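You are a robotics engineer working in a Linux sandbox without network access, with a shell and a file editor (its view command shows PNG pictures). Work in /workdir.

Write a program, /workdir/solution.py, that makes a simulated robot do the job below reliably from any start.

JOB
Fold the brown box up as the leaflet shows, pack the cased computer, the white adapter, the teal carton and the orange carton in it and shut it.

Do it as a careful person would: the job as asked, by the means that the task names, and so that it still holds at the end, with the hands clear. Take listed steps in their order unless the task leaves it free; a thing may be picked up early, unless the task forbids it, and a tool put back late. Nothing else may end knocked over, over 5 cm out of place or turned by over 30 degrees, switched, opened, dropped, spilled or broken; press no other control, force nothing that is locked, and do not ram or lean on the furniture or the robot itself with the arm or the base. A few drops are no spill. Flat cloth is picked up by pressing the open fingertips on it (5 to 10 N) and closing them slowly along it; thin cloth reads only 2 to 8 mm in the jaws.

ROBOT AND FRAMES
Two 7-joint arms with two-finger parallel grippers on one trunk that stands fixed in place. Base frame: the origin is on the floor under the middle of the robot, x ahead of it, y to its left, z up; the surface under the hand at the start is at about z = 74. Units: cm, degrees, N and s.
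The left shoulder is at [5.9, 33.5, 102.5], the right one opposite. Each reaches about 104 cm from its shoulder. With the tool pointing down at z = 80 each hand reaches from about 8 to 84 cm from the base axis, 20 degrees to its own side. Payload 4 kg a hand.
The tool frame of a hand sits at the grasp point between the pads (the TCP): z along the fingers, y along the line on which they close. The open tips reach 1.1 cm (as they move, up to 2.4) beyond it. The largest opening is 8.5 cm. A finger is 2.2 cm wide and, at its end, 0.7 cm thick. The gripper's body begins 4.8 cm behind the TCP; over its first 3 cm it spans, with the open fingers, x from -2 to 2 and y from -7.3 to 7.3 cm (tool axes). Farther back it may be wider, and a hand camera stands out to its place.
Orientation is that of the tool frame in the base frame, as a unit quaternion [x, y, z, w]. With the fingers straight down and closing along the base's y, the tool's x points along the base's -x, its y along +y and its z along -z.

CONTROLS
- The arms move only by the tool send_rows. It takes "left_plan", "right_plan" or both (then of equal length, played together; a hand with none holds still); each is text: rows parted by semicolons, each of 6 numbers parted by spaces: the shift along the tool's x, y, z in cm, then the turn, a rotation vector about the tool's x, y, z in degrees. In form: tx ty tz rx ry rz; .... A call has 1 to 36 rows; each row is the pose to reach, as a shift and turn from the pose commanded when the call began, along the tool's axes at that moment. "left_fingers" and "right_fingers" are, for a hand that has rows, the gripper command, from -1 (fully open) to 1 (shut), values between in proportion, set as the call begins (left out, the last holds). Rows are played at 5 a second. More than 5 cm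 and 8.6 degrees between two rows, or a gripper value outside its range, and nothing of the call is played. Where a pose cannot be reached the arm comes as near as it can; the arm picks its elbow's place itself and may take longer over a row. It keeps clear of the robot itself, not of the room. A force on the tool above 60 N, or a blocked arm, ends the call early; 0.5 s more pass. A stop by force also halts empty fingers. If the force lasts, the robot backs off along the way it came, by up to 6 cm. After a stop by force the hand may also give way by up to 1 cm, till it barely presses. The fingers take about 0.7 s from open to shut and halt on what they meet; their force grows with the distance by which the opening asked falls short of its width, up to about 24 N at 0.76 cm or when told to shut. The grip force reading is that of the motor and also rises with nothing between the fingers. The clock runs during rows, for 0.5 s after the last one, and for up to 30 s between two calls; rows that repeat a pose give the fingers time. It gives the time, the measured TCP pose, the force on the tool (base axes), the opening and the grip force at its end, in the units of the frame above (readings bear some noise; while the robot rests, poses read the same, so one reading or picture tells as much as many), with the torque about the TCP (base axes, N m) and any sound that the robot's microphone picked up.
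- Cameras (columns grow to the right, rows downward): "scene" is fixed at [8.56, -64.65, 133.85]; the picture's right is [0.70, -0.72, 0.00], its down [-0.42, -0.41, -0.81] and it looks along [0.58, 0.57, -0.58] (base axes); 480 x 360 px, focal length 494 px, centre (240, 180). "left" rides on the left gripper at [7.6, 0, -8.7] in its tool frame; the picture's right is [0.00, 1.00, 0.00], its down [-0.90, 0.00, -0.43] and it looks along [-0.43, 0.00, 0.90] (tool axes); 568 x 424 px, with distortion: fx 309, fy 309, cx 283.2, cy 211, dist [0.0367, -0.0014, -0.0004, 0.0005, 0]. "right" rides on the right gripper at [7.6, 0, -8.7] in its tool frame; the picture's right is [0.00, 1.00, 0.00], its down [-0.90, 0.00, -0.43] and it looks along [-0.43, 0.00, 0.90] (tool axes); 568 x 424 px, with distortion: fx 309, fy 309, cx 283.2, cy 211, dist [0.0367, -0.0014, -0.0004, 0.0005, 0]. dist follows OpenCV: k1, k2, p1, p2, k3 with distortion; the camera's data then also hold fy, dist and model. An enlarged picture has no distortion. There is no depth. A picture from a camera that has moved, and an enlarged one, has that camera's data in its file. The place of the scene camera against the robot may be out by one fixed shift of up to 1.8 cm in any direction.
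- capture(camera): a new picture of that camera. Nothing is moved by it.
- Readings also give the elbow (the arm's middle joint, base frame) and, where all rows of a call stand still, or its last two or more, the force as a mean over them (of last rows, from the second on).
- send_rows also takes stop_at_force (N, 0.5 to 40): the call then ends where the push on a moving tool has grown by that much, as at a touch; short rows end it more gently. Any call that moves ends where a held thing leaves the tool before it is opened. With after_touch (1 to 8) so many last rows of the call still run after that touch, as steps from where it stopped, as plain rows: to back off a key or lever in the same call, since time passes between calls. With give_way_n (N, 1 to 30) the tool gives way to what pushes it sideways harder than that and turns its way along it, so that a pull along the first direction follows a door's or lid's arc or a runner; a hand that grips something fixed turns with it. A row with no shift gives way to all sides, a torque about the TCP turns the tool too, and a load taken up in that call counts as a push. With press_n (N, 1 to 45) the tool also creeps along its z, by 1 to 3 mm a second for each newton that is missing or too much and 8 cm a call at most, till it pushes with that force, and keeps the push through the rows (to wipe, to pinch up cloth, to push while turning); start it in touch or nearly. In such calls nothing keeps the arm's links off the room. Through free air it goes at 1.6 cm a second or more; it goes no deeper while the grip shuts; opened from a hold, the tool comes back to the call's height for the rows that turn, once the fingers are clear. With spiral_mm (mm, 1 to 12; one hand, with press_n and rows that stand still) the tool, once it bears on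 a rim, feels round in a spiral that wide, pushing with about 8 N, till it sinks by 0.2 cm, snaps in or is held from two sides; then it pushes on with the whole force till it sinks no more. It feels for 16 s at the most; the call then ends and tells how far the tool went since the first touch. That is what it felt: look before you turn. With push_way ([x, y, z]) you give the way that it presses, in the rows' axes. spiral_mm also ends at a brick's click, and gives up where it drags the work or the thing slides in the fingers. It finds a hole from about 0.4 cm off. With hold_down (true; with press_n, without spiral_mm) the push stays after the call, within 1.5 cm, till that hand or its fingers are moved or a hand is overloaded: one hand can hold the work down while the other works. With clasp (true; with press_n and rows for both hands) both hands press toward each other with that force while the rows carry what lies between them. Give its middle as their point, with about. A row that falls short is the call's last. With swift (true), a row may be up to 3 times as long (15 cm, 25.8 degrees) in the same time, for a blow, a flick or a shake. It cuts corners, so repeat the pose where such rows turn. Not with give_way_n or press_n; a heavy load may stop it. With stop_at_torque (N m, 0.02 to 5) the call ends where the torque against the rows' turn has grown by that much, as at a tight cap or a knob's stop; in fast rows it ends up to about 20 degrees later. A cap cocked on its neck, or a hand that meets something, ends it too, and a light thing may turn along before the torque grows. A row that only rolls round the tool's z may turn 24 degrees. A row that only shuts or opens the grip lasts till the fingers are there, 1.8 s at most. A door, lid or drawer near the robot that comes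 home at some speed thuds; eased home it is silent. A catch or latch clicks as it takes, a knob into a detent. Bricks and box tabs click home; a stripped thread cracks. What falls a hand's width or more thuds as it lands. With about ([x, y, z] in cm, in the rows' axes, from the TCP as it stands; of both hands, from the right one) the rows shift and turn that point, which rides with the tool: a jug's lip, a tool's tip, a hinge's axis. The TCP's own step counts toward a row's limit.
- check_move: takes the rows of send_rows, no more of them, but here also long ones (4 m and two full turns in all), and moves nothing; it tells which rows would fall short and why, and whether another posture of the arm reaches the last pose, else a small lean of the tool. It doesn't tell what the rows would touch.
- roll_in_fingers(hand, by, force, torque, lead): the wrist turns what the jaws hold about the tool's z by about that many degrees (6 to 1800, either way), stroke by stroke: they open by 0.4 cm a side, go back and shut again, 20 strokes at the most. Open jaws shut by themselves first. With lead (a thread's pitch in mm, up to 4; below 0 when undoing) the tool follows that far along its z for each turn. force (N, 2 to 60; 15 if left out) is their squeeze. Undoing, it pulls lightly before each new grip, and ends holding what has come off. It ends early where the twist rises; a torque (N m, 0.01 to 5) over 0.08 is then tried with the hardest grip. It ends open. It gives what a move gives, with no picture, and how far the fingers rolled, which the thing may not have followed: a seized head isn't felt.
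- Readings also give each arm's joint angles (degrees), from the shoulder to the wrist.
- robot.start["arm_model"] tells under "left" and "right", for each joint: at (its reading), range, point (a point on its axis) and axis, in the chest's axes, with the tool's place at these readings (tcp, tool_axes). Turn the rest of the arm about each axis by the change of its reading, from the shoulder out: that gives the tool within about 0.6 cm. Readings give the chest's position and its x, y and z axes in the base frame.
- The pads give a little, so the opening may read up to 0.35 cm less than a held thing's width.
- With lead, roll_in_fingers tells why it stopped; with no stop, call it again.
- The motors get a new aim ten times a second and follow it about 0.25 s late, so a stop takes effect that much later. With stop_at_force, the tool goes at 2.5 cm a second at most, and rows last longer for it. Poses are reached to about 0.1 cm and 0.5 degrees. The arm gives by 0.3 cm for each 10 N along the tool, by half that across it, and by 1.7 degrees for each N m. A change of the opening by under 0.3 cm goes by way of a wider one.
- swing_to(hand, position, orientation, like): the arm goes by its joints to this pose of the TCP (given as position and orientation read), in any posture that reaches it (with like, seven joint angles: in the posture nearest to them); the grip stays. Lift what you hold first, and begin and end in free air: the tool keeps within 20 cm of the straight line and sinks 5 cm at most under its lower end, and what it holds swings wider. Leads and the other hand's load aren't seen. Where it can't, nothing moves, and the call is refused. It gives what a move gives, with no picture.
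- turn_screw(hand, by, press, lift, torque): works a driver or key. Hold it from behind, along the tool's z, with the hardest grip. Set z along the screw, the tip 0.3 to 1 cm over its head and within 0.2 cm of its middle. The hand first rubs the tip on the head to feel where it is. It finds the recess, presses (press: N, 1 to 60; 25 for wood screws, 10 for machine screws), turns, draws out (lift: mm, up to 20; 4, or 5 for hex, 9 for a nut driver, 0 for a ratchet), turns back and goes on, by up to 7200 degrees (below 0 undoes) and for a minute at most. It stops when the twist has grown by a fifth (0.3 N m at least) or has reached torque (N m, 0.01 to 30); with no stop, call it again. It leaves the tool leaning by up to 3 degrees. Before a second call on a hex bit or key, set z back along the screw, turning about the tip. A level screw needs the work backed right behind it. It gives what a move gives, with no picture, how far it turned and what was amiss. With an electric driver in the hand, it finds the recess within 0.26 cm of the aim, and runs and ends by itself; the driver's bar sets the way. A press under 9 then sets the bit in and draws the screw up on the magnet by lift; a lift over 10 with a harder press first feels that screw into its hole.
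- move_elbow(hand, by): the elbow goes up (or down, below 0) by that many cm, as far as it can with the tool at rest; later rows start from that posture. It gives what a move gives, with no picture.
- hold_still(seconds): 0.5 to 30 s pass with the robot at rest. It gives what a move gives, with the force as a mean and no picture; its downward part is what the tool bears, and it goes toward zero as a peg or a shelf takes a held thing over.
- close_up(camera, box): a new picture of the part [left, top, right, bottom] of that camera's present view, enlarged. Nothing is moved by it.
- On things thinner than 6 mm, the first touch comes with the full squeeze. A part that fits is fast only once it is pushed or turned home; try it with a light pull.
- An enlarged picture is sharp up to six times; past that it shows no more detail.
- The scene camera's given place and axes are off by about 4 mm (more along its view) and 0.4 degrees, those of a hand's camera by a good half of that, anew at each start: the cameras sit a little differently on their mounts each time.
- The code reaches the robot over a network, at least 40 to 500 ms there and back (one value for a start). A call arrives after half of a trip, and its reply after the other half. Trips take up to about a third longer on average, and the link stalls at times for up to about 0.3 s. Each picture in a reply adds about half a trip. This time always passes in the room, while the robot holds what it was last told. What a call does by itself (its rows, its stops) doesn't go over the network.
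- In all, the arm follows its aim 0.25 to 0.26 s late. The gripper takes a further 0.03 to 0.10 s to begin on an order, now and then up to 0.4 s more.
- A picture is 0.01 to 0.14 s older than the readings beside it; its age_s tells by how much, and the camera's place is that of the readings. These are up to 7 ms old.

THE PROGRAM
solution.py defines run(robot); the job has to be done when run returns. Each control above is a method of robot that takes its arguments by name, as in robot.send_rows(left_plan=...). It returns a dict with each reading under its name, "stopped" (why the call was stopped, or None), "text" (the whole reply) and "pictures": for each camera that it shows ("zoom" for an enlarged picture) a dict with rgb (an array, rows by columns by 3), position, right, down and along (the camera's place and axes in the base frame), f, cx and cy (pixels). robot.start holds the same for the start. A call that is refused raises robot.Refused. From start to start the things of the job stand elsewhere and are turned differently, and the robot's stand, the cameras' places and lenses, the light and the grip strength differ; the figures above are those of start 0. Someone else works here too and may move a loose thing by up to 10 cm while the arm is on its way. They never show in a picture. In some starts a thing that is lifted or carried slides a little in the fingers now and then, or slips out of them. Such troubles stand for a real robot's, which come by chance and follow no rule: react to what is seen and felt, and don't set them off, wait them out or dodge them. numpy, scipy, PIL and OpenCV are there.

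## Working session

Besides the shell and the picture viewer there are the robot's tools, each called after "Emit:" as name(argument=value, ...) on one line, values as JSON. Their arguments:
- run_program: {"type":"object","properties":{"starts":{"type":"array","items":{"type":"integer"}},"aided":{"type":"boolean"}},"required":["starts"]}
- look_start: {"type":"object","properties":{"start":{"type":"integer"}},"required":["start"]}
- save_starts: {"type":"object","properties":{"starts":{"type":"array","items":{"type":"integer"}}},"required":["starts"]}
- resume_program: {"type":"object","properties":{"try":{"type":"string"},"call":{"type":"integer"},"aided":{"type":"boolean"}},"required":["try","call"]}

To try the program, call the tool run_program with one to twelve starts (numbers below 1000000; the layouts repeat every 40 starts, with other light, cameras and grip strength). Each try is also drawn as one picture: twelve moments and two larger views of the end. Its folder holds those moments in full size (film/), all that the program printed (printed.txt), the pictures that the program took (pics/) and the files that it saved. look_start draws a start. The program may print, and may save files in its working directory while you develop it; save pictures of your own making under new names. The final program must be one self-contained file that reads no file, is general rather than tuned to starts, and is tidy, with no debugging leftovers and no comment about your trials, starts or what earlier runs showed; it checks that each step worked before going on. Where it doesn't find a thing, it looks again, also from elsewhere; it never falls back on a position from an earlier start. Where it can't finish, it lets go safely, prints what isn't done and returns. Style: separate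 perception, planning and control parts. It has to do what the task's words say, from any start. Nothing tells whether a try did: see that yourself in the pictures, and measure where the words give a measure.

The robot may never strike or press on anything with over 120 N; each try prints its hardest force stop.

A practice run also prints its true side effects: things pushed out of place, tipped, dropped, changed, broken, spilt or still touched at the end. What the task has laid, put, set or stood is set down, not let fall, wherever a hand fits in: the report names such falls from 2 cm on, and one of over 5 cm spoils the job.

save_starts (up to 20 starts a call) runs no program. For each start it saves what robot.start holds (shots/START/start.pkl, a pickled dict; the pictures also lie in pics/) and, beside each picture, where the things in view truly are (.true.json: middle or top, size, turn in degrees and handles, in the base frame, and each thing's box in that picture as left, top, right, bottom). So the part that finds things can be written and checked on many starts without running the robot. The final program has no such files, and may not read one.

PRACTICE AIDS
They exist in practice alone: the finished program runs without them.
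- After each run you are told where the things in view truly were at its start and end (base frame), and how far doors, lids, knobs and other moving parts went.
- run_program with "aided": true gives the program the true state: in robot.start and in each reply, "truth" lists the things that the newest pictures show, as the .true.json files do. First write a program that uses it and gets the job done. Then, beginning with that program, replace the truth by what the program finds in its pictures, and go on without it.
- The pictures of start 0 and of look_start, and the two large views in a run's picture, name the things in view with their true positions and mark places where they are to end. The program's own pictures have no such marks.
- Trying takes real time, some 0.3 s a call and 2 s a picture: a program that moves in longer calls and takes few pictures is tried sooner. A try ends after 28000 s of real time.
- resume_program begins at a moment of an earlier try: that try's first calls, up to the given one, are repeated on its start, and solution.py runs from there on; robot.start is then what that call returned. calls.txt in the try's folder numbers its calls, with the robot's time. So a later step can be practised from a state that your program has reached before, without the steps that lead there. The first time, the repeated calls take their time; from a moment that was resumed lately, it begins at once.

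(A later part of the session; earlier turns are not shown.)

Emit:
run_program(starts=[27,23,1,9,33,38], aided=true)

```text
start 27: the program ran to its end; ended at 773 s after 373 calls; force stops 0; side effects: none; picture: runs/055_start27/film.png
truly, at the start (base frame, cm): brown box middle [50.8, -18.1, 74.1], turned 177.0 degrees; cased computer middle [45.3, 10.6, 75.3], turned 16.0 degrees; brown box inside top [50.8, -18.3, 74.3], turned 177.0 degrees; white adapter middle [73.0, 17.8, 75.2], turned 124.0 degrees; teal carton middle [61.2, 8.2, 75.2], turned 102.0 degrees; orange carton middle [51.7, 2.2, 75.1], turned 65.0 degrees; brown box back wall middle [50.3, -27.6, 74.1], turned to -0.0 degrees (shut 90.0, open 0.0); brown box right back ear middle [38.6, -26.9, 74.1], turned to 0.0 degrees (shut 90.0, open 0.0); brown box lid middle [49.8, -36.5, 74.1], turned to 0.0 degrees (shut 90.0, open 0.0); brown box right side middle [39.1, -17.5, 74.1], turned to 0.0 degrees (shut 90.0, open 0.0); brown box right lid wing middle [39.0, -36.2, 74.1], turned to 0.0 degrees (shut 90.0, open 0.0); brown box left back ear middle [62.0, -28.2, 74.1], turned to 0.0 degrees (shut 90.0, open 0.0); brown box left side middle [62.5, -18.8, 74.1], turned to 0.0 degrees (shut 90.0, open 0.0); brown box left lid wing middle [60.5, -37.4, 74.1], turned to 0.0 degrees (shut 90.0, open 0.0); brown box front wall middle [51.4, -8.7, 74.1], turned to -0.0 degrees (shut 90.0, open 0.0); brown box lid flap middle [49.3, -45.0, 74.1], turned to 0.0 degrees (shut 90.0, open 0.0)
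truly, at the end (base frame, cm): brown box middle [49.1, -7.6, 74.1], turned -179.0 degrees; cased computer middle [52.7, -9.4, 75.6], turned 1.0 degrees; brown box inside top [49.1, -7.8, 74.3], turned -179.0 degrees; white adapter middle [44.6, -10.5, 75.5], turned -179.0 degrees; teal carton middle [44.6, -4.9, 75.5], turned 0.0 degrees; orange carton middle [53.1, -4.0, 75.4], turned -179.0 degrees; brown box lid middle [49.4, -25.9, 75.8], turned to 5.5 degrees (shut 90.0, open 0.0); brown box lid flap middle [49.5, -33.4, 78.5], turned to 51.8 degrees (shut 90.0, open 0.0); brown box right lid wing middle [40.3, -26.0, 77.4], turned to 95.5 degrees (shut 90.0, open 0.0); brown box left lid wing middle [58.4, -25.8, 77.4], turned to 97.0 degrees (shut 90.0, open 0.0); brown box back wall middle [49.2, -17.1, 74.3], turned to 5.2 degrees (shut 90.0, open 0.0); brown box left back ear middle [56.6, -14.8, 76.2], turned to 84.6 degrees (shut 90.0, open 0.0); brown box right back ear middle [41.9, -14.7, 76.2], turned to 92.4 degrees (shut 90.0, open 0.0); brown box right side middle [39.4, -7.7, 76.2], turned to 89.8 degrees (shut 90.0, open 0.0); brown box left side middle [58.8, -7.5, 76.2], turned to 88.5 degrees (shut 90.0, open 0.0); brown box wall top middle [49.0, -0.5, 78.3], turned to 81.6 degrees (shut 90.0, open 0.0)
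truly, parts that move: brown box back wall turns from 90 (shut) to 0 (open) degrees: -0 at the start, -0.8 to 87.3 on the way, 5.2 at the end; brown box right back ear turns from 90 (shut) to 0 (open) degrees: 0 at the start, -5.5 to 163.7 on the way, 92.4 at the end; brown box lid turns from 90 (shut) to 0 (open) degrees: 0 at the start, -0.1 to 42.2 on the way, 5.5 at the end; brown box right side turns from 90 (shut) to 0 (open) degrees: 0 at the start, 0 to 137 on the way, 89.8 at the end; brown box right lid wing turns from 90 (shut) to 0 (open) degrees: 0 at the start, 0 to 161.8 on the way, 95.5 at the end; brown box left back ear turns from 90 (shut) to 0 (open) degrees: 0 at the start, -1.5 to 150.3 on the way, 84.6 at the end; brown box left side turns from 90 (shut) to 0 (open) degrees: 0 at the start, 0 to 135 on the way, 88.5 at the end; brown box left lid wing turns from 90 (shut) to 0 (open) degrees: 0 at the start, 0 to 164.4 on the way, 97 at the end
Stopped: the hands would meet. Not done: raise the lid, shut the lid.

start 23: the program ran to its end; ended at 1288 s after 569 calls; force stops 0; side effects: none; picture: runs/055_start23/film.png
truly, at the start (base frame, cm): brown box middle [63.8, -0.8, 74.1], turned 174.0 degrees; cased computer middle [81.7, 22.1, 75.3], turned -20.0 degrees; brown box inside top [63.8, -0.9, 74.3], turned 174.0 degrees; white adapter middle [87.6, 32.4, 75.2], turned 8.0 degrees; teal carton middle [72.3, 26.9, 75.2], turned -109.0 degrees; orange carton middle [62.2, 23.1, 75.1], turned -80.0 degrees; brown box right back ear middle [51.3, -8.9, 74.1], turned to 0.0 degrees (shut 90.0, open 0.0); brown box right side middle [52.2, 0.4, 74.1], turned to 0.0 degrees (shut 90.0, open 0.0); brown box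 back wall middle [62.9, -10.2, 74.1], turned to -0.0 degrees (shut 90.0, open 0.0); brown box right lid wing middle [51.2, -18.3, 74.1], turned to 0.0 degrees (shut 90.0, open 0.0); brown box lid middle [62.0, -19.1, 74.1], turned to 0.0 degrees (shut 90.0, open 0.0); brown box right front ear middle [53.2, 10.0, 74.1], turned to 0.0 degrees (shut 90.0, open 0.0); brown box front wall middle [64.8, 8.7, 74.1], turned to -0.0 degrees (shut 90.0, open 0.0); brown box lid flap middle [61.1, -27.6, 74.1], turned to 0.0 degrees (shut 90.0, open 0.0); brown box left back ear middle [74.5, -11.3, 74.1], turned to 0.0 degrees (shut 90.0, open 0.0); brown box wall top middle [65.1, 11.0, 74.1], turned to -0.0 degrees (shut 90.0, open 0.0)
truly, at the end (base frame, cm): brown box middle [60.3, -19.0, 74.1], turned 178.0 degrees; cased computer middle [63.8, -21.4, 75.6], turned -2.0 degrees; brown box inside top [60.3, -19.2, 74.3], turned 178.0 degrees; white adapter middle [55.4, -22.1, 75.5], turned -2.0 degrees; teal carton middle [56.5, -16.2, 75.5], turned 178.0 degrees; orange carton middle [59.0, -5.0, 75.1], turned -80.0 degrees; brown box right side middle [50.6, -18.6, 76.2], turned to 88.7 degrees (shut 90.0, open 0.0); brown box right back ear middle [52.6, -26.1, 76.2], turned to 82.2 degrees (shut 90.0, open 0.0); brown box wall top middle [60.5, -11.9, 78.3], turned to 83.3 degrees (shut 90.0, open 0.0); brown box inner wall middle [60.5, -12.3, 76.3], turned to 95.6 degrees (shut 90.0, open 0.0); brown box front wall middle [60.6, -11.6, 76.2], turned to 89.3 degrees (shut 90.0, open 0.0); brown box back wall middle [59.9, -28.5, 74.1], turned to 0.0 degrees (shut 90.0, open 0.0); brown box left back ear middle [67.3, -26.6, 76.2], turned to 83.4 degrees (shut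 90.0, open 0.0); brown box left side middle [70.0, -19.4, 76.2], turned to 88.6 degrees (shut 90.0, open 0.0); brown box lid middle [59.5, -37.4, 74.1], turned to -0.0 degrees (shut 90.0, open 0.0); brown box right lid wing middle [48.8, -37.3, 74.2], turned to 0.2 degrees (shut 90.0, open 0.0)
truly, parts that move: brown box right back ear turns from 90 (shut) to 0 (open) degrees: 0 at the start, -1.4 to 145.6 on the way, 82.2 at the end; brown box right side turns from 90 (shut) to 0 (open) degrees: 0 at the start, -2.8 to 135 on the way, 88.7 at the end; brown box back wall turns from 90 (shut) to 0 (open) degrees: -0 at the start, -0.8 to 0.1 on the way, 0 at the end; brown box right lid wing turns from 90 (shut) to 0 (open) degrees: 0 at the start, 0 to 0.3 on the way, 0.2 at the end; brown box lid turns from 90 (shut) to 0 (open) degrees: 0 at the start, -0.1 to 0.4 on the way, -0 at the end; brown box right front ear turns from 90 (shut) to 0 (open) degrees: 0 at the start, -1.5 to 144.6 on the way, 89.5 at the end; brown box front wall turns from 90 (shut) to 0 (open) degrees: -0 at the start, -0 to 91.5 on the way, 89.3 at the end; brown box lid flap turns from 90 (shut) to 0 (open) degrees: 0 at the start, 0 to 0.3 on the way, 0.3 at the end
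Stopped: the orange carton could not be packed. Not done: pack the four things, move the tray to the middle, fold the back wall and the flap, fold the wings, raise the lid, shut the lid.

start 1: the program ran to its end; ended at 900 s after 385 calls; force stops 0; side effects: none; picture: runs/055_start1/film.png
truly, at the start (base frame, cm): brown box middle [62.1, -22.6, 74.1], turned -176.0 degrees; cased computer middle [74.7, 1.1, 75.3], turned -25.0 degrees; brown box inside top [62.1, -22.7, 74.3], turned -176.0 degrees; white adapter middle [56.4, 3.9, 75.2], turned 49.0 degrees; teal carton middle [74.8, 11.0, 75.2], turned 141.0 degrees; orange carton middle [64.6, 4.6, 75.1], turned 157.0 degrees; brown box right back ear middle [51.2, -32.8, 74.1], turned to 0.0 degrees (shut 90.0, open 0.0); brown box right lid wing middle [52.8, -42.0, 74.1], turned to 0.0 degrees (shut 90.0, open 0.0); brown box back wall middle [62.8, -32.0, 74.1], turned to -0.0 degrees (shut 90.0, open 0.0); brown box right side middle [50.4, -23.4, 74.1], turned to 0.0 degrees (shut 90.0, open 0.0); brown box lid middle [63.5, -40.9, 74.1], turned to 0.0 degrees (shut 90.0, open 0.0); brown box lid flap middle [64.2, -49.4, 74.1], turned to 0.0 degrees (shut 90.0, open 0.0); brown box right front ear middle [49.7, -13.8, 74.1], turned to 0.0 degrees (shut 90.0, open 0.0); brown box left back ear middle [74.5, -31.0, 74.1], turned to 0.0 degrees (shut 90.0, open 0.0); brown box left lid wing middle [74.2, -40.4, 74.1], turned to 0.0 degrees (shut 90.0, open 0.0); brown box front wall middle [61.4, -13.1, 74.1], turned to -0.0 degrees (shut 90.0, open 0.0)
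truly, at the end (base frame, cm): brown box middle [60.5, -5.1, 74.1], turned 180.0 degrees; cased computer middle [63.6, -7.1, 75.6], turned 1.0 degrees; brown box inside top [60.5, -5.3, 74.3], turned 180.0 degrees; white adapter middle [55.8, -8.5, 75.5], turned 0.0 degrees; teal carton middle [56.0, -2.6, 75.5], turned -179.0 degrees; orange carton middle [64.4, -1.7, 75.4], turned -180.0 degrees; brown box wall top middle [60.5, 2.0, 78.3], turned to 80.6 degrees (shut 90.0, open 0.0); brown box left side middle [70.2, -5.1, 76.2], turned to 88.4 degrees (shut 90.0, open 0.0); brown box inner wall middle [60.5, 1.6, 76.4], turned to 98.2 degrees (shut 90.0, open 0.0); brown box left front ear middle [67.6, 2.0, 76.3], turned to 89.5 degrees (shut 90.0, open 0.0); brown box front wall middle [60.5, 2.3, 76.2], turned to 89.3 degrees (shut 90.0, open 0.0); brown box left back ear middle [67.9, -12.5, 76.2], turned to 80.4 degrees (shut 90.0, open 0.0); brown box lid flap middle [60.5, -32.0, 74.8], turned to 1.0 degrees (shut 90.0, open 0.0); brown box right front ear middle [53.4, 2.0, 76.2], turned to 89.5 degrees (shut 90.0, open 0.0); brown box right side middle [50.8, -5.1, 76.2], turned to 89.1 degrees (shut 90.0, open 0.0); brown box right back ear middle [53.1, -12.5, 76.2], turned to 81.2 degrees (shut 90.0, open 0.0)
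truly, parts that move: brown box right back ear turns from 90 (shut) to 0 (open) degrees: 0 at the start, -0.2 to 144.4 on the way, 81.2 at the end; brown box right lid wing turns from 90 (shut) to 0 (open) degrees: 0 at the start, 0 to 0.1 on the way, 0.1 at the end; brown box back wall turns from 90 (shut) to 0 (open) degrees: -0 at the start, -0.6 to 14.6 on the way, 0 at the end; brown box right side turns from 90 (shut) to 0 (open) degrees: 0 at the start, -0.5 to 134.2 on the way, 89.1 at the end; brown box lid turns from 90 (shut) to 0 (open) degrees: 0 at the start, -0.1 to 18 on the way, 18 at the end; brown box lid flap turns from 90 (shut) to 0 (open) degrees: 0 at the start, 0 to 2.2 on the way, 1 at the end; brown box right front ear turns from 90 (shut) to 0 (open) degrees: 0 at the start, -0.3 to 146.6 on the way, 89.5 at the end; brown box left back ear turns from 90 (shut) to 0 (open) degrees: 0 at the start, -0.2 to 143.2 on the way, 80.4 at the end
Stopped: the lid's flap could not be gripped. Not done: fold the back wall and the flap, fold the wings, raise the lid, shut the lid.

start 9: the program ran to its end; ended at 139 s after 45 calls; force stops 0; side effects: none; picture: runs/055_start9/film.png
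truly, at the start (base frame, cm): brown box middle [55.4, -25.4, 74.1], turned 146.0 degrees; cased computer middle [68.4, 3.2, 75.3], turned 153.0 degrees; brown box inside top [55.3, -25.5, 74.3], turned 146.0 degrees; white adapter middle [58.4, 0.9, 75.2], turned 131.0 degrees; teal carton middle [81.2, 9.0, 75.2], turned 11.0 degrees; orange carton middle [63.1, 15.2, 75.1], turned -98.0 degrees; brown box right back ear middle [40.4, -26.8, 74.1], turned to 0.0 degrees (shut 90.0, open 0.0); brown box back wall middle [50.2, -33.3, 74.1], turned to -0.0 degrees (shut 90.0, open 0.0); brown box right side middle [45.6, -18.9, 74.1], turned to 0.0 degrees (shut 90.0, open 0.0); brown box right lid wing middle [36.1, -35.1, 74.1], turned to 0.0 degrees (shut 90.0, open 0.0); brown box lid middle [45.2, -40.8, 74.1], turned to -0.0 degrees (shut 90.0, open 0.0); brown box left back ear middle [59.9, -39.7, 74.1], turned to 0.0 degrees (shut 90.0, open 0.0); brown box lid flap middle [40.5, -47.9, 74.1], turned to 0.0 degrees (shut 90.0, open 0.0); brown box left lid wing middle [54.0, -46.9, 74.1], turned to 0.0 degrees (shut 90.0, open 0.0); brown box front wall middle [60.6, -17.5, 74.1], turned to -0.0 degrees (shut 90.0, open 0.0); brown box right front ear middle [51.0, -10.9, 74.1], turned to 0.0 degrees (shut 90.0, open 0.0)
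truly, at the end (base frame, cm): brown box middle [55.3, -24.5, 74.2], turned 155.0 degrees; cased computer middle [68.4, 3.2, 75.3], turned 153.0 degrees; brown box inside top [55.2, -24.7, 74.3], turned 155.0 degrees; white adapter middle [58.4, 0.9, 75.2], turned 131.0 degrees; teal carton middle [81.2, 9.0, 75.2], turned 11.0 degrees; orange carton middle [63.1, 15.2, 75.1], turned -98.0 degrees; brown box right side middle [44.6, -19.7, 74.2], turned to 0.0 degrees (shut 90.0, open 0.0); brown box right back ear middle [40.7, -28.2, 74.2], turned to 0.0 degrees (shut 90.0, open 0.0); brown box right front ear middle [48.6, -10.9, 74.2], turned to 0.0 degrees (shut 90.0, open 0.0); brown box back wall middle [51.3, -33.1, 74.2], turned to -0.0 degrees (shut 90.0, open 0.0); brown box right lid wing middle [37.7, -37.1, 74.2], turned to 0.2 degrees (shut 90.0, open 0.0)
truly, parts that move: brown box right back ear turns from 90 (shut) to 0 (open) degrees: 0 at the start, 0 to 0 on the way, 0 at the end; brown box back wall turns from 90 (shut) to 0 (open) degrees: -0 at the start, -0 to -0 on the way, -0 at the end; brown box right side turns from 90 (shut) to 0 (open) degrees: 0 at the start, 0 to 0 on the way, 0 at the end; brown box right lid wing turns from 90 (shut) to 0 (open) degrees: 0 at the start, 0 to 0.2 on the way, 0.2 at the end; brown box lid turns from 90 (shut) to 0 (open) degrees: -0 at the start, -0 to -0 on the way, 0 at the end; brown box left back ear turns from 90 (shut) to 0 (open) degrees: 0 at the start, 0 to 0 on the way, 0 at the end; brown box lid flap turns from 90 (shut) to 0 (open) degrees: 0 at the start, 0 to 0 on the way, 0 at the end; brown box left lid wing turns from 90 (shut) to 0 (open) degrees: 0 at the start, 0 to 0.2 on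 the way, 0.2 at the end
Stopped: the blank could not be lined up. Not done: line up the blank, fold the sides, fold the ears, raise the front wall, lock the front wall, pack the four things, move the tray to the middle, fold the back wall and the flap, fold the wings, raise the lid, shut the lid.

start 33: the program ran to its end; ended at 130 s after 45 calls; force stops 0; side effects: none; picture: runs/055_start33/film.png
truly, at the start (base frame, cm): brown box middle [61.7, -18.8, 74.1], turned 169.0 degrees; cased computer middle [79.9, -1.7, 75.3], turned -63.0 degrees; brown box inside top [61.7, -19.0, 74.3], turned 169.0 degrees; white adapter middle [62.0, 1.2, 75.2], turned -9.0 degrees; teal carton middle [75.9, 12.3, 75.2], turned 144.0 degrees; orange carton middle [63.0, 9.9, 75.1], turned 173.0 degrees; brown box right back ear middle [48.5, -25.8, 74.1], turned to 0.0 degrees (shut 90.0, open 0.0); brown box right side middle [50.2, -16.6, 74.1], turned to 0.0 degrees (shut 90.0, open 0.0); brown box right lid wing middle [47.6, -35.1, 74.1], turned to 0.0 degrees (shut 90.0, open 0.0); brown box back wall middle [59.9, -28.1, 74.1], turned to -0.0 degrees (shut 90.0, open 0.0); brown box lid middle [58.2, -36.9, 74.1], turned to 0.0 degrees (shut 90.0, open 0.0); brown box right front ear middle [52.1, -7.1, 74.1], turned to 0.0 degrees (shut 90.0, open 0.0); brown box front wall middle [63.6, -9.5, 74.1], turned to -0.0 degrees (shut 90.0, open 0.0); brown box wall top middle [64.0, -7.2, 74.1], turned to -0.0 degrees (shut 90.0, open 0.0); brown box lid flap middle [56.5, -45.3, 74.1], turned to 0.0 degrees (shut 90.0, open 0.0); brown box left back ear middle [71.4, -30.3, 74.1], turned to 0.0 degrees (shut 90.0, open 0.0)
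truly, at the end (base frame, cm): brown box middle [56.5, -27.3, 74.2], turned 173.0 degrees; cased computer middle [79.9, -1.7, 75.3], turned -63.0 degrees; brown box inside top [56.5, -27.5, 74.3], turned 173.0 degrees; white adapter middle [62.0, 1.2, 75.2], turned -9.0 degrees; teal carton middle [75.9, 12.3, 75.2], turned 144.0 degrees; orange carton middle [63.0, 9.9, 75.1], turned 173.0 degrees; brown box right side middle [44.8, -25.9, 74.2], turned to 0.1 degrees (shut 90.0, open 0.0); brown box right front ear middle [46.0, -16.4, 74.2], turned to 0.1 degrees (shut 90.0, open 0.0); brown box right back ear middle [43.8, -35.3, 74.2], turned to 0.0 degrees (shut 90.0, open 0.0); brown box front wall middle [57.6, -17.9, 74.2], turned to 0.0 degrees (shut 90.0, open 0.0)
truly, parts that move: brown box right back ear turns from 90 (shut) to 0 (open) degrees: 0 at the start, 0 to 0 on the way, 0 at the end; brown box right side turns from 90 (shut) to 0 (open) degrees: 0 at the start, 0 to 0.1 on the way, 0.1 at the end; brown box right lid wing turns from 90 (shut) to 0 (open) degrees: 0 at the start, 0 to 0.1 on the way, 0.1 at the end; brown box back wall turns from 90 (shut) to 0 (open) degrees: -0 at the start, -0 to -0 on the way, -0 at the end; brown box lid turns from 90 (shut) to 0 (open) degrees: 0 at the start, 0 to 0 on the way, 0 at the end; brown box right front ear turns from 90 (shut) to 0 (open) degrees: 0 at the start, 0 to 0.1 on the way, 0.1 at the end; brown box front wall turns from 90 (shut) to 0 (open) degrees: -0 at the start, -0 to -0 on the way, 0 at the end; brown box wall top turns from 90 (shut) to 0 (open) degrees: -0 at the start, -0 to -0 on the way, -0 at the end
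Stopped: the blank could not be lined up. Not done: line up the blank, fold the sides, fold the ears, raise the front wall, lock the front wall, pack the four things, move the tray to the middle, fold the back wall and the flap, fold the wings, raise the lid, shut the lid.

start 38: the program ran to its end; ended at 119 s after 45 calls; force stops 0; side effects: none; picture: runs/055_start38/film.png
truly, at the start (base frame, cm): brown box middle [64.1, -21.9, 74.1], turned 162.0 degrees; cased computer middle [74.1, -2.3, 75.3], turned -23.0 degrees; brown box inside top [64.0, -22.1, 74.3], turned 162.0 degrees; white adapter middle [52.0, 0.6, 75.2], turned -24.0 degrees; teal carton middle [62.4, 8.4, 75.2], turned 10.0 degrees; orange carton middle [74.1, 9.3, 75.1], turned 151.0 degrees; brown box right lid wing middle [48.0, -36.3, 74.1], turned to 0.0 degrees (shut 90.0, open 0.0); brown box lid middle [58.2, -39.4, 74.1], turned to 0.0 degrees (shut 90.0, open 0.0); brown box right back ear middle [50.0, -27.1, 74.1], turned to 0.0 degrees (shut 90.0, open 0.0); brown box back wall middle [61.1, -30.9, 74.1], turned to -0.0 degrees (shut 90.0, open 0.0); brown box lid flap middle [55.5, -47.5, 74.1], turned to 0.0 degrees (shut 90.0, open 0.0); brown box right side middle [52.9, -18.2, 74.1], turned to 0.0 degrees (shut 90.0, open 0.0); brown box left lid wing middle [68.3, -43.0, 74.1], turned to 0.0 degrees (shut 90.0, open 0.0); brown box left back ear middle [72.2, -34.5, 74.1], turned to 0.0 degrees (shut 90.0, open 0.0); brown box right front ear middle [56.0, -9.1, 74.1], turned to 0.0 degrees (shut 90.0, open 0.0); brown box left side middle [75.2, -25.6, 74.1], turned to 0.0 degrees (shut 90.0, open 0.0)
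truly, at the end (base frame, cm): brown box middle [50.9, -27.0, 74.2], turned 177.0 degrees; cased computer middle [74.1, -2.3, 75.3], turned -23.0 degrees; brown box inside top [50.9, -27.2, 74.3], turned 177.0 degrees; white adapter middle [52.0, 0.6, 75.2], turned -24.0 degrees; teal carton middle [62.4, 8.4, 75.2], turned 10.0 degrees; orange carton middle [74.1, 9.3, 75.1], turned 151.0 degrees; brown box right side middle [39.2, -26.4, 74.2], turned to 0.1 degrees (shut 90.0, open 0.0); brown box right front ear middle [39.8, -16.8, 74.2], turned to 0.0 degrees (shut 90.0, open 0.0); brown box front wall middle [51.4, -17.6, 74.1], turned to 0.0 degrees (shut 90.0, open 0.0); brown box wall top middle [51.6, -15.2, 74.2], turned to 0.1 degrees (shut 90.0, open 0.0); brown box right back ear middle [38.7, -35.8, 74.2], turned to 0.0 degrees (shut 90.0, open 0.0); brown box inner wall middle [51.7, -12.8, 74.2], turned to 0.0 degrees (shut 90.0, open 0.0); brown box back wall middle [50.4, -36.5, 74.2], turned to -0.0 degrees (shut 90.0, open 0.0)
truly, parts that move: brown box right lid wing turns from 90 (shut) to 0 (open) degrees: 0 at the start, 0 to 0.1 on the way, 0.1 at the end; brown box lid turns from 90 (shut) to 0 (open) degrees: 0 at the start, 0 to 0 on the way, 0 at the end; brown box right back ear turns from 90 (shut) to 0 (open) degrees: 0 at the start, 0 to 0 on the way, 0 at the end; brown box back wall turns from 90 (shut) to 0 (open) degrees: -0 at the start, -0 to -0 on the way, -0 at the end; brown box lid flap turns from 90 (shut) to 0 (open) degrees: 0 at the start, 0 to 0.3 on the way, 0.3 at the end; brown box right side turns from 90 (shut) to 0 (open) degrees: 0 at the start, 0 to 0.1 on the way, 0.1 at the end; brown box left lid wing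 turns from 90 (shut) to 0 (open) degrees: 0 at the start, 0 to 0.2 on the way, 0.2 at the end; brown box left back ear turns from 90 (shut) to 0 (open) degrees: 0 at the start, 0 to 0 on the way, 0 at the end
Stopped: the blank could not be lined up. Not done: line up the blank, fold the sides, fold the ears, raise the front wall, lock the front wall, pack the four things, move the tray to the middle, fold the back wall and the flap, fold the wings, raise the lid, shut the lid.
```

```bash
cd /workdir; ls; wc -l src/*.py; ls runs | tail -8; ls runs/055* ; cat dev/tr.sh; cat mk.py
```

```text
__pycache__
dev
mk.py
pics
runs
shots
solution.py
src
start0
  176 src/a_base.py
  296 src/b_see.py
  178 src/c_plan.py
  150 src/d_ctl.py
  717 src/e_job.py
   86 src/z_dbg.py
 1603 total
053_start0
054_start0
055_start1
055_start23
055_start27
055_start33
055_start38
055_start9
runs/055_start1:
calls.txt
film
film.png
pics
printed.txt
solution.py
state_centre_tray.txt
state_fold_back.txt
state_fold_ears.txt
state_fold_sides.txt
state_lock_front.txt
state_pack.txt
state_raise_front.txt
trace.txt

runs/055_start23:
calls.txt
film
film.png
pics
printed.txt
solution.py
state_fold_ears.txt
state_fold_sides.txt
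state_lock_front.txt
state_pack.txt
state_raise_front.txt
trace.txt

runs/055_start27:
calls.txt
film
film.png
pics
printed.txt
solution.py
state_centre_tray.txt
state_fold_back.txt
state_fold_ears.txt
state_fold_sides.txt
state_fold_wings.txt
state_lock_front.txt
state_pack.txt
state_raise_front.txt
state_raise_lid.txt
trace.txt

runs/055_start33:
calls.txt
film
film.png
pics
printed.txt
solution.py
trace.txt

runs/055_start38:
calls.txt
film
film.png
pics
printed.txt
solution.py
trace.txt

runs/055_start9:
calls.txt
film
film.png
pics
printed.txt
solution.py
trace.txt
#!/bin/bash
# tr.sh RUN FROM TO [width]
awk -v a="===== $2" -v b="===== $3" 'index($0,a){p=1} index($0,b){p=0} p' /workdir/runs/$1/trace.txt | grep -v 'look *$' | sed 's/|stopped in row \([0-9]*\).*left the tool; the commanded pose is now the measured one\.\?/|LEFT\1/; s/lock_front\.//; s/into_tray\.//; s/^\([0-9]*\) t[0-9]* /\1 /; s/\. /.0 /g' | cut -c1-${4:-150}
"""mk.py final | mk.py dev [LAST] | mk.py resume RUN FIRST [LAST]"""
import os,sys,glob,py_compile
a=sys.argv[1:]; s=''.join(open(f).read() for f in sorted(glob.glob('/workdir/src/[a-e]_*.py')))
if a[0]!='final':
    res,first,last='','line_up','shut'
    if a[0]=='dev' and a[1:]: last=a[1]
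    if a[0]=='resume':
        first=a[2]; last=a[3] if a[3:] else last
        res=[]
        for r in a[1].split(','):
            n,x=open(f'/workdir/runs/{r}/state_{first}.txt').read().split(); print(r,'call',n); res.append(x)
    s+=f'\nRESUME,FIRST,LAST={res!r},{first!r},{last!r}\nSNAP={dict(x.split(":") for x in os.environ.get("SNAP","").split())}\n'+open('/workdir/src/z_dbg.py').read()
open('/workdir/solution.py','w').write(s); py_compile.compile('/workdir/solution.py',doraise=True); exec(s,{'__name__':'x'}); print(len(s.split('\n')),'lines')
```

```bash
cd /workdir; cat src/a_base.py src/c_plan.py
```

```text
"""Fold the brown box from its flat blank, pack four things into it and shut it.

Units are cm, degrees, N and s.  A pose is a pair (TCP position, 3 x 3 tool axes).
The box frame has its origin under the middle of the box's floor, with y toward the
lid, z up and x along the hinge of the lid (toward the robot, once the blank is lined up).
"""
from collections import namedtuple

import cv2
import numpy as np
from scipy.optimize import least_squares
from scipy.spatial.transform import Rotation

# ======================================================================================
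# Geometry: the robot, the box and the things to pack
# ======================================================================================

X, Y, UP = np.eye(3)
TABLE = 74.0
HANDS = ('left', 'right')
SHOULDER = {'left': np.array([5.9, 33.5, 102.5]), 'right': np.array([5.9, -33.5, 102.5])}
POSTURE = {'left': [-8, 21, -27, 90, 10, 71, -21], 'right': [-6, 34, -43, 82, 23, 73, -39]}
REACH = 70.3                         # from the shoulder to the wrist, with some bend left
WRIST = np.array([0, 0, -31.07])     # this and the next two are in the tool frame
CAMERA = np.array([7.6, 0, -8.7])
TIP = np.array([0, 0, 2.33])         # the end of the shut fingers
OPEN = 8.5

CARD = 0.27                          # thickness of the card
HALF_X, HALF_Y = 9.65, 7.4           # from the middle of the floor to its creases
WALL = 4.11                          # height of the walls, crease to crease
LID, LID_HALF_X = 13.8, 9.2
WING, FLAP = 3.25, 3.27

# Colours are ranges of (light, red, blue); see `shades`.
BLACK = ((0.0, 0.25), (-0.16, 0.08), (-0.25, 0.06))
GREY = ((0.0, 0.55), (-0.06, 0.08), (-0.25, 0.04))
WHITE = ((0.6, 3.0), (-0.035, 0.05), (-0.04, 0.03))
TEAL = ((0.2, 1.5), (-0.5, -0.11), (-0.02, 0.1))
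ORANGE = ((0.7, 1.6), (0.11, 0.5), (-0.3, -0.06))
DARK_ORANGE = ((0.3, 0.7), (0.15, 0.5), (-0.3, -0.06))
BROWN = ((0.55, 1.6), (0.04, 0.115), (-0.13, -0.045))
GREEN = ((0.3, 1.4), (-0.13, -0.055), (-0.085, -0.02))

# spot: the thing's place in the box; across: the size that is gripped when it goes in;
# heading: where the hand's camera then points.
Item = namedtuple('Item', 'name size spot across heading colours')
ITEMS = (
    Item('cased computer', (8.4, 5.4, 2.7), (-3.6, 2.1), 1, 180, (BLACK, GREY)),
    Item('white adapter', (6.2, 4.0, 2.5), (4.7, 2.9), 1, 180, (WHITE,)),
    Item('teal carton', (7.4, 3.8, 2.4), (4.1, -2.7), 1, 180, (TEAL,)),
    Item('orange carton', (4.6, 4.0, 2.2), (-4.0, -3.2), 0, -90, (ORANGE, DARK_ORANGE)),
)


class Trouble(Exception):
    """A step did not work."""


def sind(angle):
    return np.sin(np.radians(angle))


def cosd(angle):
    return np.cos(np.radians(angle))


def wrap(angle, period=360):
    return (angle + period / 2) % period - period / 2


def bearing(vector):
    return np.degrees(np.arctan2(vector[1], vector[0]))


def level(heading):
    return np.array([cosd(heading), sind(heading), 0.0])


def turn(axis, angle):
    return Rotation.from_rotvec(np.asarray(axis, float) * np.radians(angle)).as_matrix()


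def tilt(lean, toward):
    """The turn that leans a hand's wrist over by `lean`, toward a heading."""
    return turn(np.cross(UP, level(toward)), lean)


def hand_axes(heading, lean=0, toward=0):
    """Tool axes with the fingers down and the camera on the side `heading`, then leaned."""
    x = level(heading)
    return tilt(lean, toward) @ np.stack([x, np.cross(x, UP), -UP], 1)


def blend(a, b, share):
    step = Rotation.from_matrix(a[1].T @ b[1]).as_rotvec() * share
    return a[0] + (b[0] - a[0]) * share, a[1] @ Rotation.from_rotvec(step).as_matrix()


def raised(pose, height):
    return pose[0] + UP * height, pose[1]


class Frame:
    """An upright frame that lies on the table."""

    def __init__(self, x, y, yaw):
        self.state = np.array([x, y, yaw], float)
        self.origin = np.array([x, y, TABLE])
        self.yaw = yaw
        self.axes = turn(UP, yaw)

    def world(self, points):
        return self.origin + np.asarray(points, float) @ self.axes.T

    def local(self, points):
        return (np.asarray(points, float) - self.origin) @ self.axes

    def pose(self, point, axes, part=TIP):
        """The pose that has the tool's point `part` at `point`; all given in this frame."""
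        axes = self.axes @ axes
        return self.world(point) - axes @ part, axes

    def offset_to(self, other):
        step = other.state - self.state
        return np.array([step[0], step[1], wrap(step[2])])

    def moved(self, step):
        return Frame(*(self.state + step))


def slab(outline, low=0.0, high=CARD):
    """The corners of a convex solid with upright sides."""
    return np.array([(x, y, z) for z in (low, high) for x, y in outline], float)


def block(half_x, y0, y1, low=0.0, high=CARD):
    return slab([(-half_x, y0), (half_x, y0), (half_x, y1), (-half_x, y1)], low, high)


def both_sides(solid):
    return [solid, solid * (-1, 1, 1)]


def cuboid(size):
    return block(size[0] / 2, -size[1] / 2, size[1] / 2, 0, size[2])


SIDES = (both_sides(slab([(9.65, -7.1), (13.77, -7.1), (13.77, 7.06), (9.65, 7.06)]))
         + both_sides(slab([(9.95, -7.1), (13.6, -7.1), (13.6, -10.4), (12.6, -12.45), (9.95, -12.45)]))
         + both_sides(slab([(9.95, 7.06), (13.55, 7.06), (13.55, 9.95), (12.6, 11.9), (9.95, 11.9)])))
FRONT = ([block(9.8, -11.51, -7.4), slab([(9.35, -11.51), (9.15, -16.2), (-9.15, -16.2), (-9.35, -11.51)])]
         + both_sides(slab([(3.6, -16.2), (7.1, -16.2), (7.1, -16.5), (3.6, -16.5)])))
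BACK = [block(9.8, 7.4, 11.51), block(9.3, 11.51, 25.31)]
WINGS = both_sides(slab([(9.3, 12.0), (10.4, 12.65), (11.5, 13.8), (12.2, 15.0), (12.5, 15.8),
                         (12.5, 23.4), (9.3, 24.62)]))
LID_FLAP = [slab([(8.7, 25.31), (7.57, 28.58), (-7.57, 28.58), (-8.7, 25.31)])]
FLOOR = [block(9.65, -7.4, 7.4)]
TRAY = [block(9.8, -7.55, 7.3, 0, 4.25)]

# What the box looks like at each stage: `solids` have edges in known places, while
# `unsure` are spaces somewhere within which sprung-back flaps may stand.
Shape = namedtuple('Shape', 'solids unsure')
LOOSE_SIDES = both_sides(slab([(5, -12.6), (12, -12.6), (12, 12), (5, 12)], 0, 4.3))
LOOSE_EARS = [block(9.8, 5, 9, 0, 4.3)]
LOOSE_WINGS = both_sides(slab([(8, 12), (10.5, 12), (10.5, 24.7), (8, 24.7)], 0, 3.5))
LOOSE_FLAP = [block(8.7, 25.3, 28.2, 0, 3.3)]
FLAT = Shape(FLOOR + SIDES + FRONT + BACK + WINGS + LID_FLAP, [])
SIDES_UP = Shape(FLOOR + FRONT + BACK + WINGS + LID_FLAP, LOOSE_SIDES)
FRONT_UP = Shape(BACK + WINGS + LID_FLAP, [block(11, -16.5, 9, 0, 4.3), block(9.8, -15, -5, 0, 9)])
TRAY_MADE = Shape(TRAY + BACK + WINGS + LID_FLAP, LOOSE_EARS)
FLAP_UP = Shape(TRAY + BACK + WINGS, LOOSE_EARS + LOOSE_FLAP)
ONE_WING_UP = Shape(TRAY + BACK + WINGS[:1], LOOSE_EARS + LOOSE_FLAP + LOOSE_WINGS[1:])
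WINGS_UP = Shape(TRAY + BACK, LOOSE_EARS + LOOSE_FLAP + LOOSE_WINGS)
LID_UP = Shape(TRAY, [block(10.3, 5, 27, 0, 9)])
SHUT = Shape([block(9.8, -7.55, 7.55, 0, 4.3)], [])


# ======================================================================================
# Planning
# ======================================================================================

ROOM = Frame(0, 0, 0)
PARKED = ROOM.pose((54, 34, 26), hand_axes(0, 20, 180))      # for the left hand
Grasp = namedtuple('Grasp', 'cost pose width opening')
Obstacle = namedtuple('Obstacle', 'frame corners')


def finger_length(opening):
    """How far the fingertips reach beyond the TCP; they swing forward as they close."""
    return 1.1 + 0.89 * (np.sqrt(5.7 ** 2 - (opening / 2 - 0.5) ** 2) - np.sqrt(5.7 ** 2 - 3.75 ** 2))


def pad_edge(axes, way, opening):
    """The middle of the end of the gripping pad that lies toward `way` (tool frame)."""
    return np.array([0, np.sign(axes[:, 1] @ way) * opening / 2, finger_length(opening)])


def tip_edge(axes, way):
    """The outer edge of the shut fingertips that lies toward `way` (tool frame)."""
    return TIP + Y * np.sign(axes[:, 1] @ way) * 0.65


def dip(axes):
    """How far a corner of a leaning fingertip is below the middle of its end."""
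    return 1.1 * abs(axes[2, 0])


def resting(point, axes):
    """Where the middle of the shut fingertips is when their lowest corner is as high as `point`."""
    return np.asarray(point, float) + UP * (dip(axes) + 0.65 * abs(axes[2, 1]))


def camera_at(frame, eye, axes):
    return frame.pose(eye, axes, CAMERA)


def reaches(hand, pose):
    return np.linalg.norm(pose[0] + pose[1] @ WRIST - SHOULDER[hand]) < REACH


def leaned_to_reach(box, hand, point, axes, toward=None):
    """The axes, leaned (toward the shoulder, unless told) just enough to get the tips to `point`."""
    if toward is None:
        toward = bearing(box.local(SHOULDER[hand]) - point)
    for lean in range(50):
        if reaches(hand, box.pose(point, tilt(lean, toward) @ axes)):
            return tilt(lean, toward) @ axes
    raise Trouble(f'the box is out of reach of the {hand} hand')


def hand_balls(pose, opening):
    """Centres and radii of balls that fill the hand, its camera and the wrist."""
    end, half = finger_length(opening), opening / 2
    side = [(0, half + 0.2, end - 1, 1.15), (0, half + 0.4, end - 3, 1.3), (0, 0.8 * half + 1.4, end - 5, 2),
            (0, 0.5 * half + 2.8, end - 7, 2.2), (0, 4.2 + 0.2 * half, -6.4, 2.2), (6, 2.5, -16, 2.8)]
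    middle = [(0, 0, -7, 3.9), (0, 0, -10, 4.2), (7.6, 0, -9.6, 3.2)]
    middle += [(0, 0, z, 4.7) for z in (-14, -18, -22, -26.5, -31)]
    balls = np.concatenate([side, np.multiply(side, (1, -1, 1, 1)), middle])
    return balls[:, :3] @ pose[1].T + pose[0], balls[:, 3]


def gap_between(balls, others):
    return (np.linalg.norm(balls[0][:, None] - others[0], axis=2) - balls[1][:, None] - others[1]).min()


def gap_to(balls, obstacles):
    gaps = [10.0]
    for frame, corners in obstacles:
        centres = frame.local(balls[0])
        nearest = np.clip(centres, corners.min(0), corners.max(0))
        gaps.append((np.linalg.norm(centres - nearest, axis=1) - balls[1]).min())
    return min(gaps)


def gap_to_leaflet(balls, mat):
    """The leaflet leans back from about the far edge of the mat; the fingers don't count."""
    centres, radii = balls
    gaps = (mat.far - 2 - centres[:, 0]) * cosd(25) + (centres[:, 2] - TABLE) * sind(25) - radii
    return gaps[radii >= 2].min()


def tray_walls(box):
    walls = both_sides(slab([(9.5, -7.55), (9.8, 7.3)], 0, 4.3))
    walls += [block(9.8, -7.55, -6.55, 0, 4.4), block(9.8, 6.8, 7.3, 0, 4.1)]
    return [Obstacle(box, wall) for wall in walls]


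def folding_place(mat, places):
    """Where the blank is folded: square to the robot, within reach and clear of the things."""
    edge = min([place.world(cuboid(item.size))[:, 1].min() for item, place in places.items()] + [mat.left])
    return Frame(max(48.0, mat.near + 5.5), np.clip(edge - 20.5, -29.0, max(-20.0, mat.right + 27)), 180)


def closing_place(box):
    """Where the lid is worked on: in the middle, so that both hands get at both ends of the box."""
    return Frame(box.origin[0], np.interp(box.origin[0], (50, 58), (-8, -5)), 180)


def drag_stroke(box, goal):
    """Frames for one stroke of dragging. The card lags behind the fingers, so a stroke overshoots."""
    step = box.offset_to(goal)
    length, angle = np.hypot(*step[:2]), abs(step[2])
    share = min(1.4, 12 / max(length, 0.01), 30 / max(angle, 0.01))
    count = 2 + int(share * max(length, angle / 2.5) / 0.8)
    return [box.moved(share * step * (t, t, t * t)) for t in np.linspace(0, 1, count)]


def grasp_pose(place, floor, axes, width):
    """The pose that grips a thing standing at `place`; `axes` are given in the room."""
    return place.origin + UP * (floor + 1.5) - axes[:, 2] * (finger_length(width) - 0.6), axes


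def best_grasp(hand, item, place, floor, obstacles, mat, for_tray):
    """The least awkward grasp. One that is to go into the tray is upright and across a set way."""
    outward = bearing(place.origin - SHOULDER[hand])
    ways = [item.across] if for_tray else [way for way in (0, 1) if item.size[way] < 7]
    leans = [(0, 0)] if for_tray else [(a, b) for a in range(-40, 41, 4) for b in range(-10, 11, 5)]
    found = []
    for way in ways:
        width = item.size[way]
        upright = hand_axes(outward + wrap(place.yaw + 90 * (1 - way) - outward, 180))
        for pitch, roll in leans:
            pose = grasp_pose(place, floor, upright @ turn(Y, pitch) @ turn(X, roll), width)
            if not (reaches(hand, pose) and reaches(hand, raised(pose, 7))):
                continue
            for play in (2.6, 1.6, 1.0):
                opening = min(OPEN, width + play)
                balls = hand_balls(pose, opening)
                cost = (abs(pitch) + 4 * abs(roll) + width + 4 * (2.6 - play)
                        + 80 * max(0, 0.1 - gap_to(balls, obstacles)) + 6 * max(0, 1 - gap_to_leaflet(balls, mat)))
                found.append(Grasp(cost, pose, width, opening))
    return min(found, key=lambda grasp: grasp.cost, default=None)


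def handover_spot(box, obstacles):
    """A free spot in front of the tray that both hands reach."""
    spots = [box.world((x, y, 0)) for x in (2, -2, 4, -6) for y in (-14, -16)]
    return max(spots, key=lambda spot: min(6.3, gap_to((spot[None], np.zeros(1)), obstacles)))


def in_tray(box, place):
    return np.all(np.abs(box.local(place.origin)[:2]) < (HALF_X, HALF_Y))


def misplacement(box, item, place):
    """How far the corners of a thing are from where they belong in the tray."""
    shift = np.abs(box.local(place.origin)[:2] - item.spot).max()
    period = 180 if item.size[0] - item.size[1] > 1 else 90
    return shift + item.size[0] / 2 * sind(abs(wrap(place.yaw - box.yaw, period)))


def flap_arc(radius, angle):
    """A point on the outer face of a flap that stands at `angle`: (outward from its crease, up)."""
    half = CARD / 2
    return radius * cosd(angle) + half * sind(angle), half + radius * sind(angle) - half * cosd(angle)


def ear_face(side, end, angle):
    """Where the shut fingertips touch the outer face of an ear that is folded in by `angle`."""
    stand = 80                                            # a folded side springs back to this
    up_side = np.array([side * cosd(stand), 0, sind(stand)])
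    inward = np.array([-side * sind(stand), 0, cosd(stand)])
    along = cosd(angle) * end * Y + sind(angle) * inward
    normal = sind(angle) * end * Y - cosd(angle) * inward
    point = np.array([HALF_X * side, 7.1 * end, 0]) + 2.6 * up_side + 3.2 * along
    return (point + normal * (CARD / 2 + 0.75 * abs(normal[0]) + 1.1 * abs(normal[1])))[:2]


def tuck_point(lid, flap, standoff=0.0):
    """A point (y, z) on the outer face of the lid's flap; the lid is open by `lid` degrees."""
    hang, out = flap - lid, CARD / 2 + standoff
    return (HALF_Y - LID * cosd(lid) - 2.2 * cosd(hang) - out * sind(hang),
            WALL + LID * sind(lid) - 2.2 * sind(hang) + out * cosd(hang))
```

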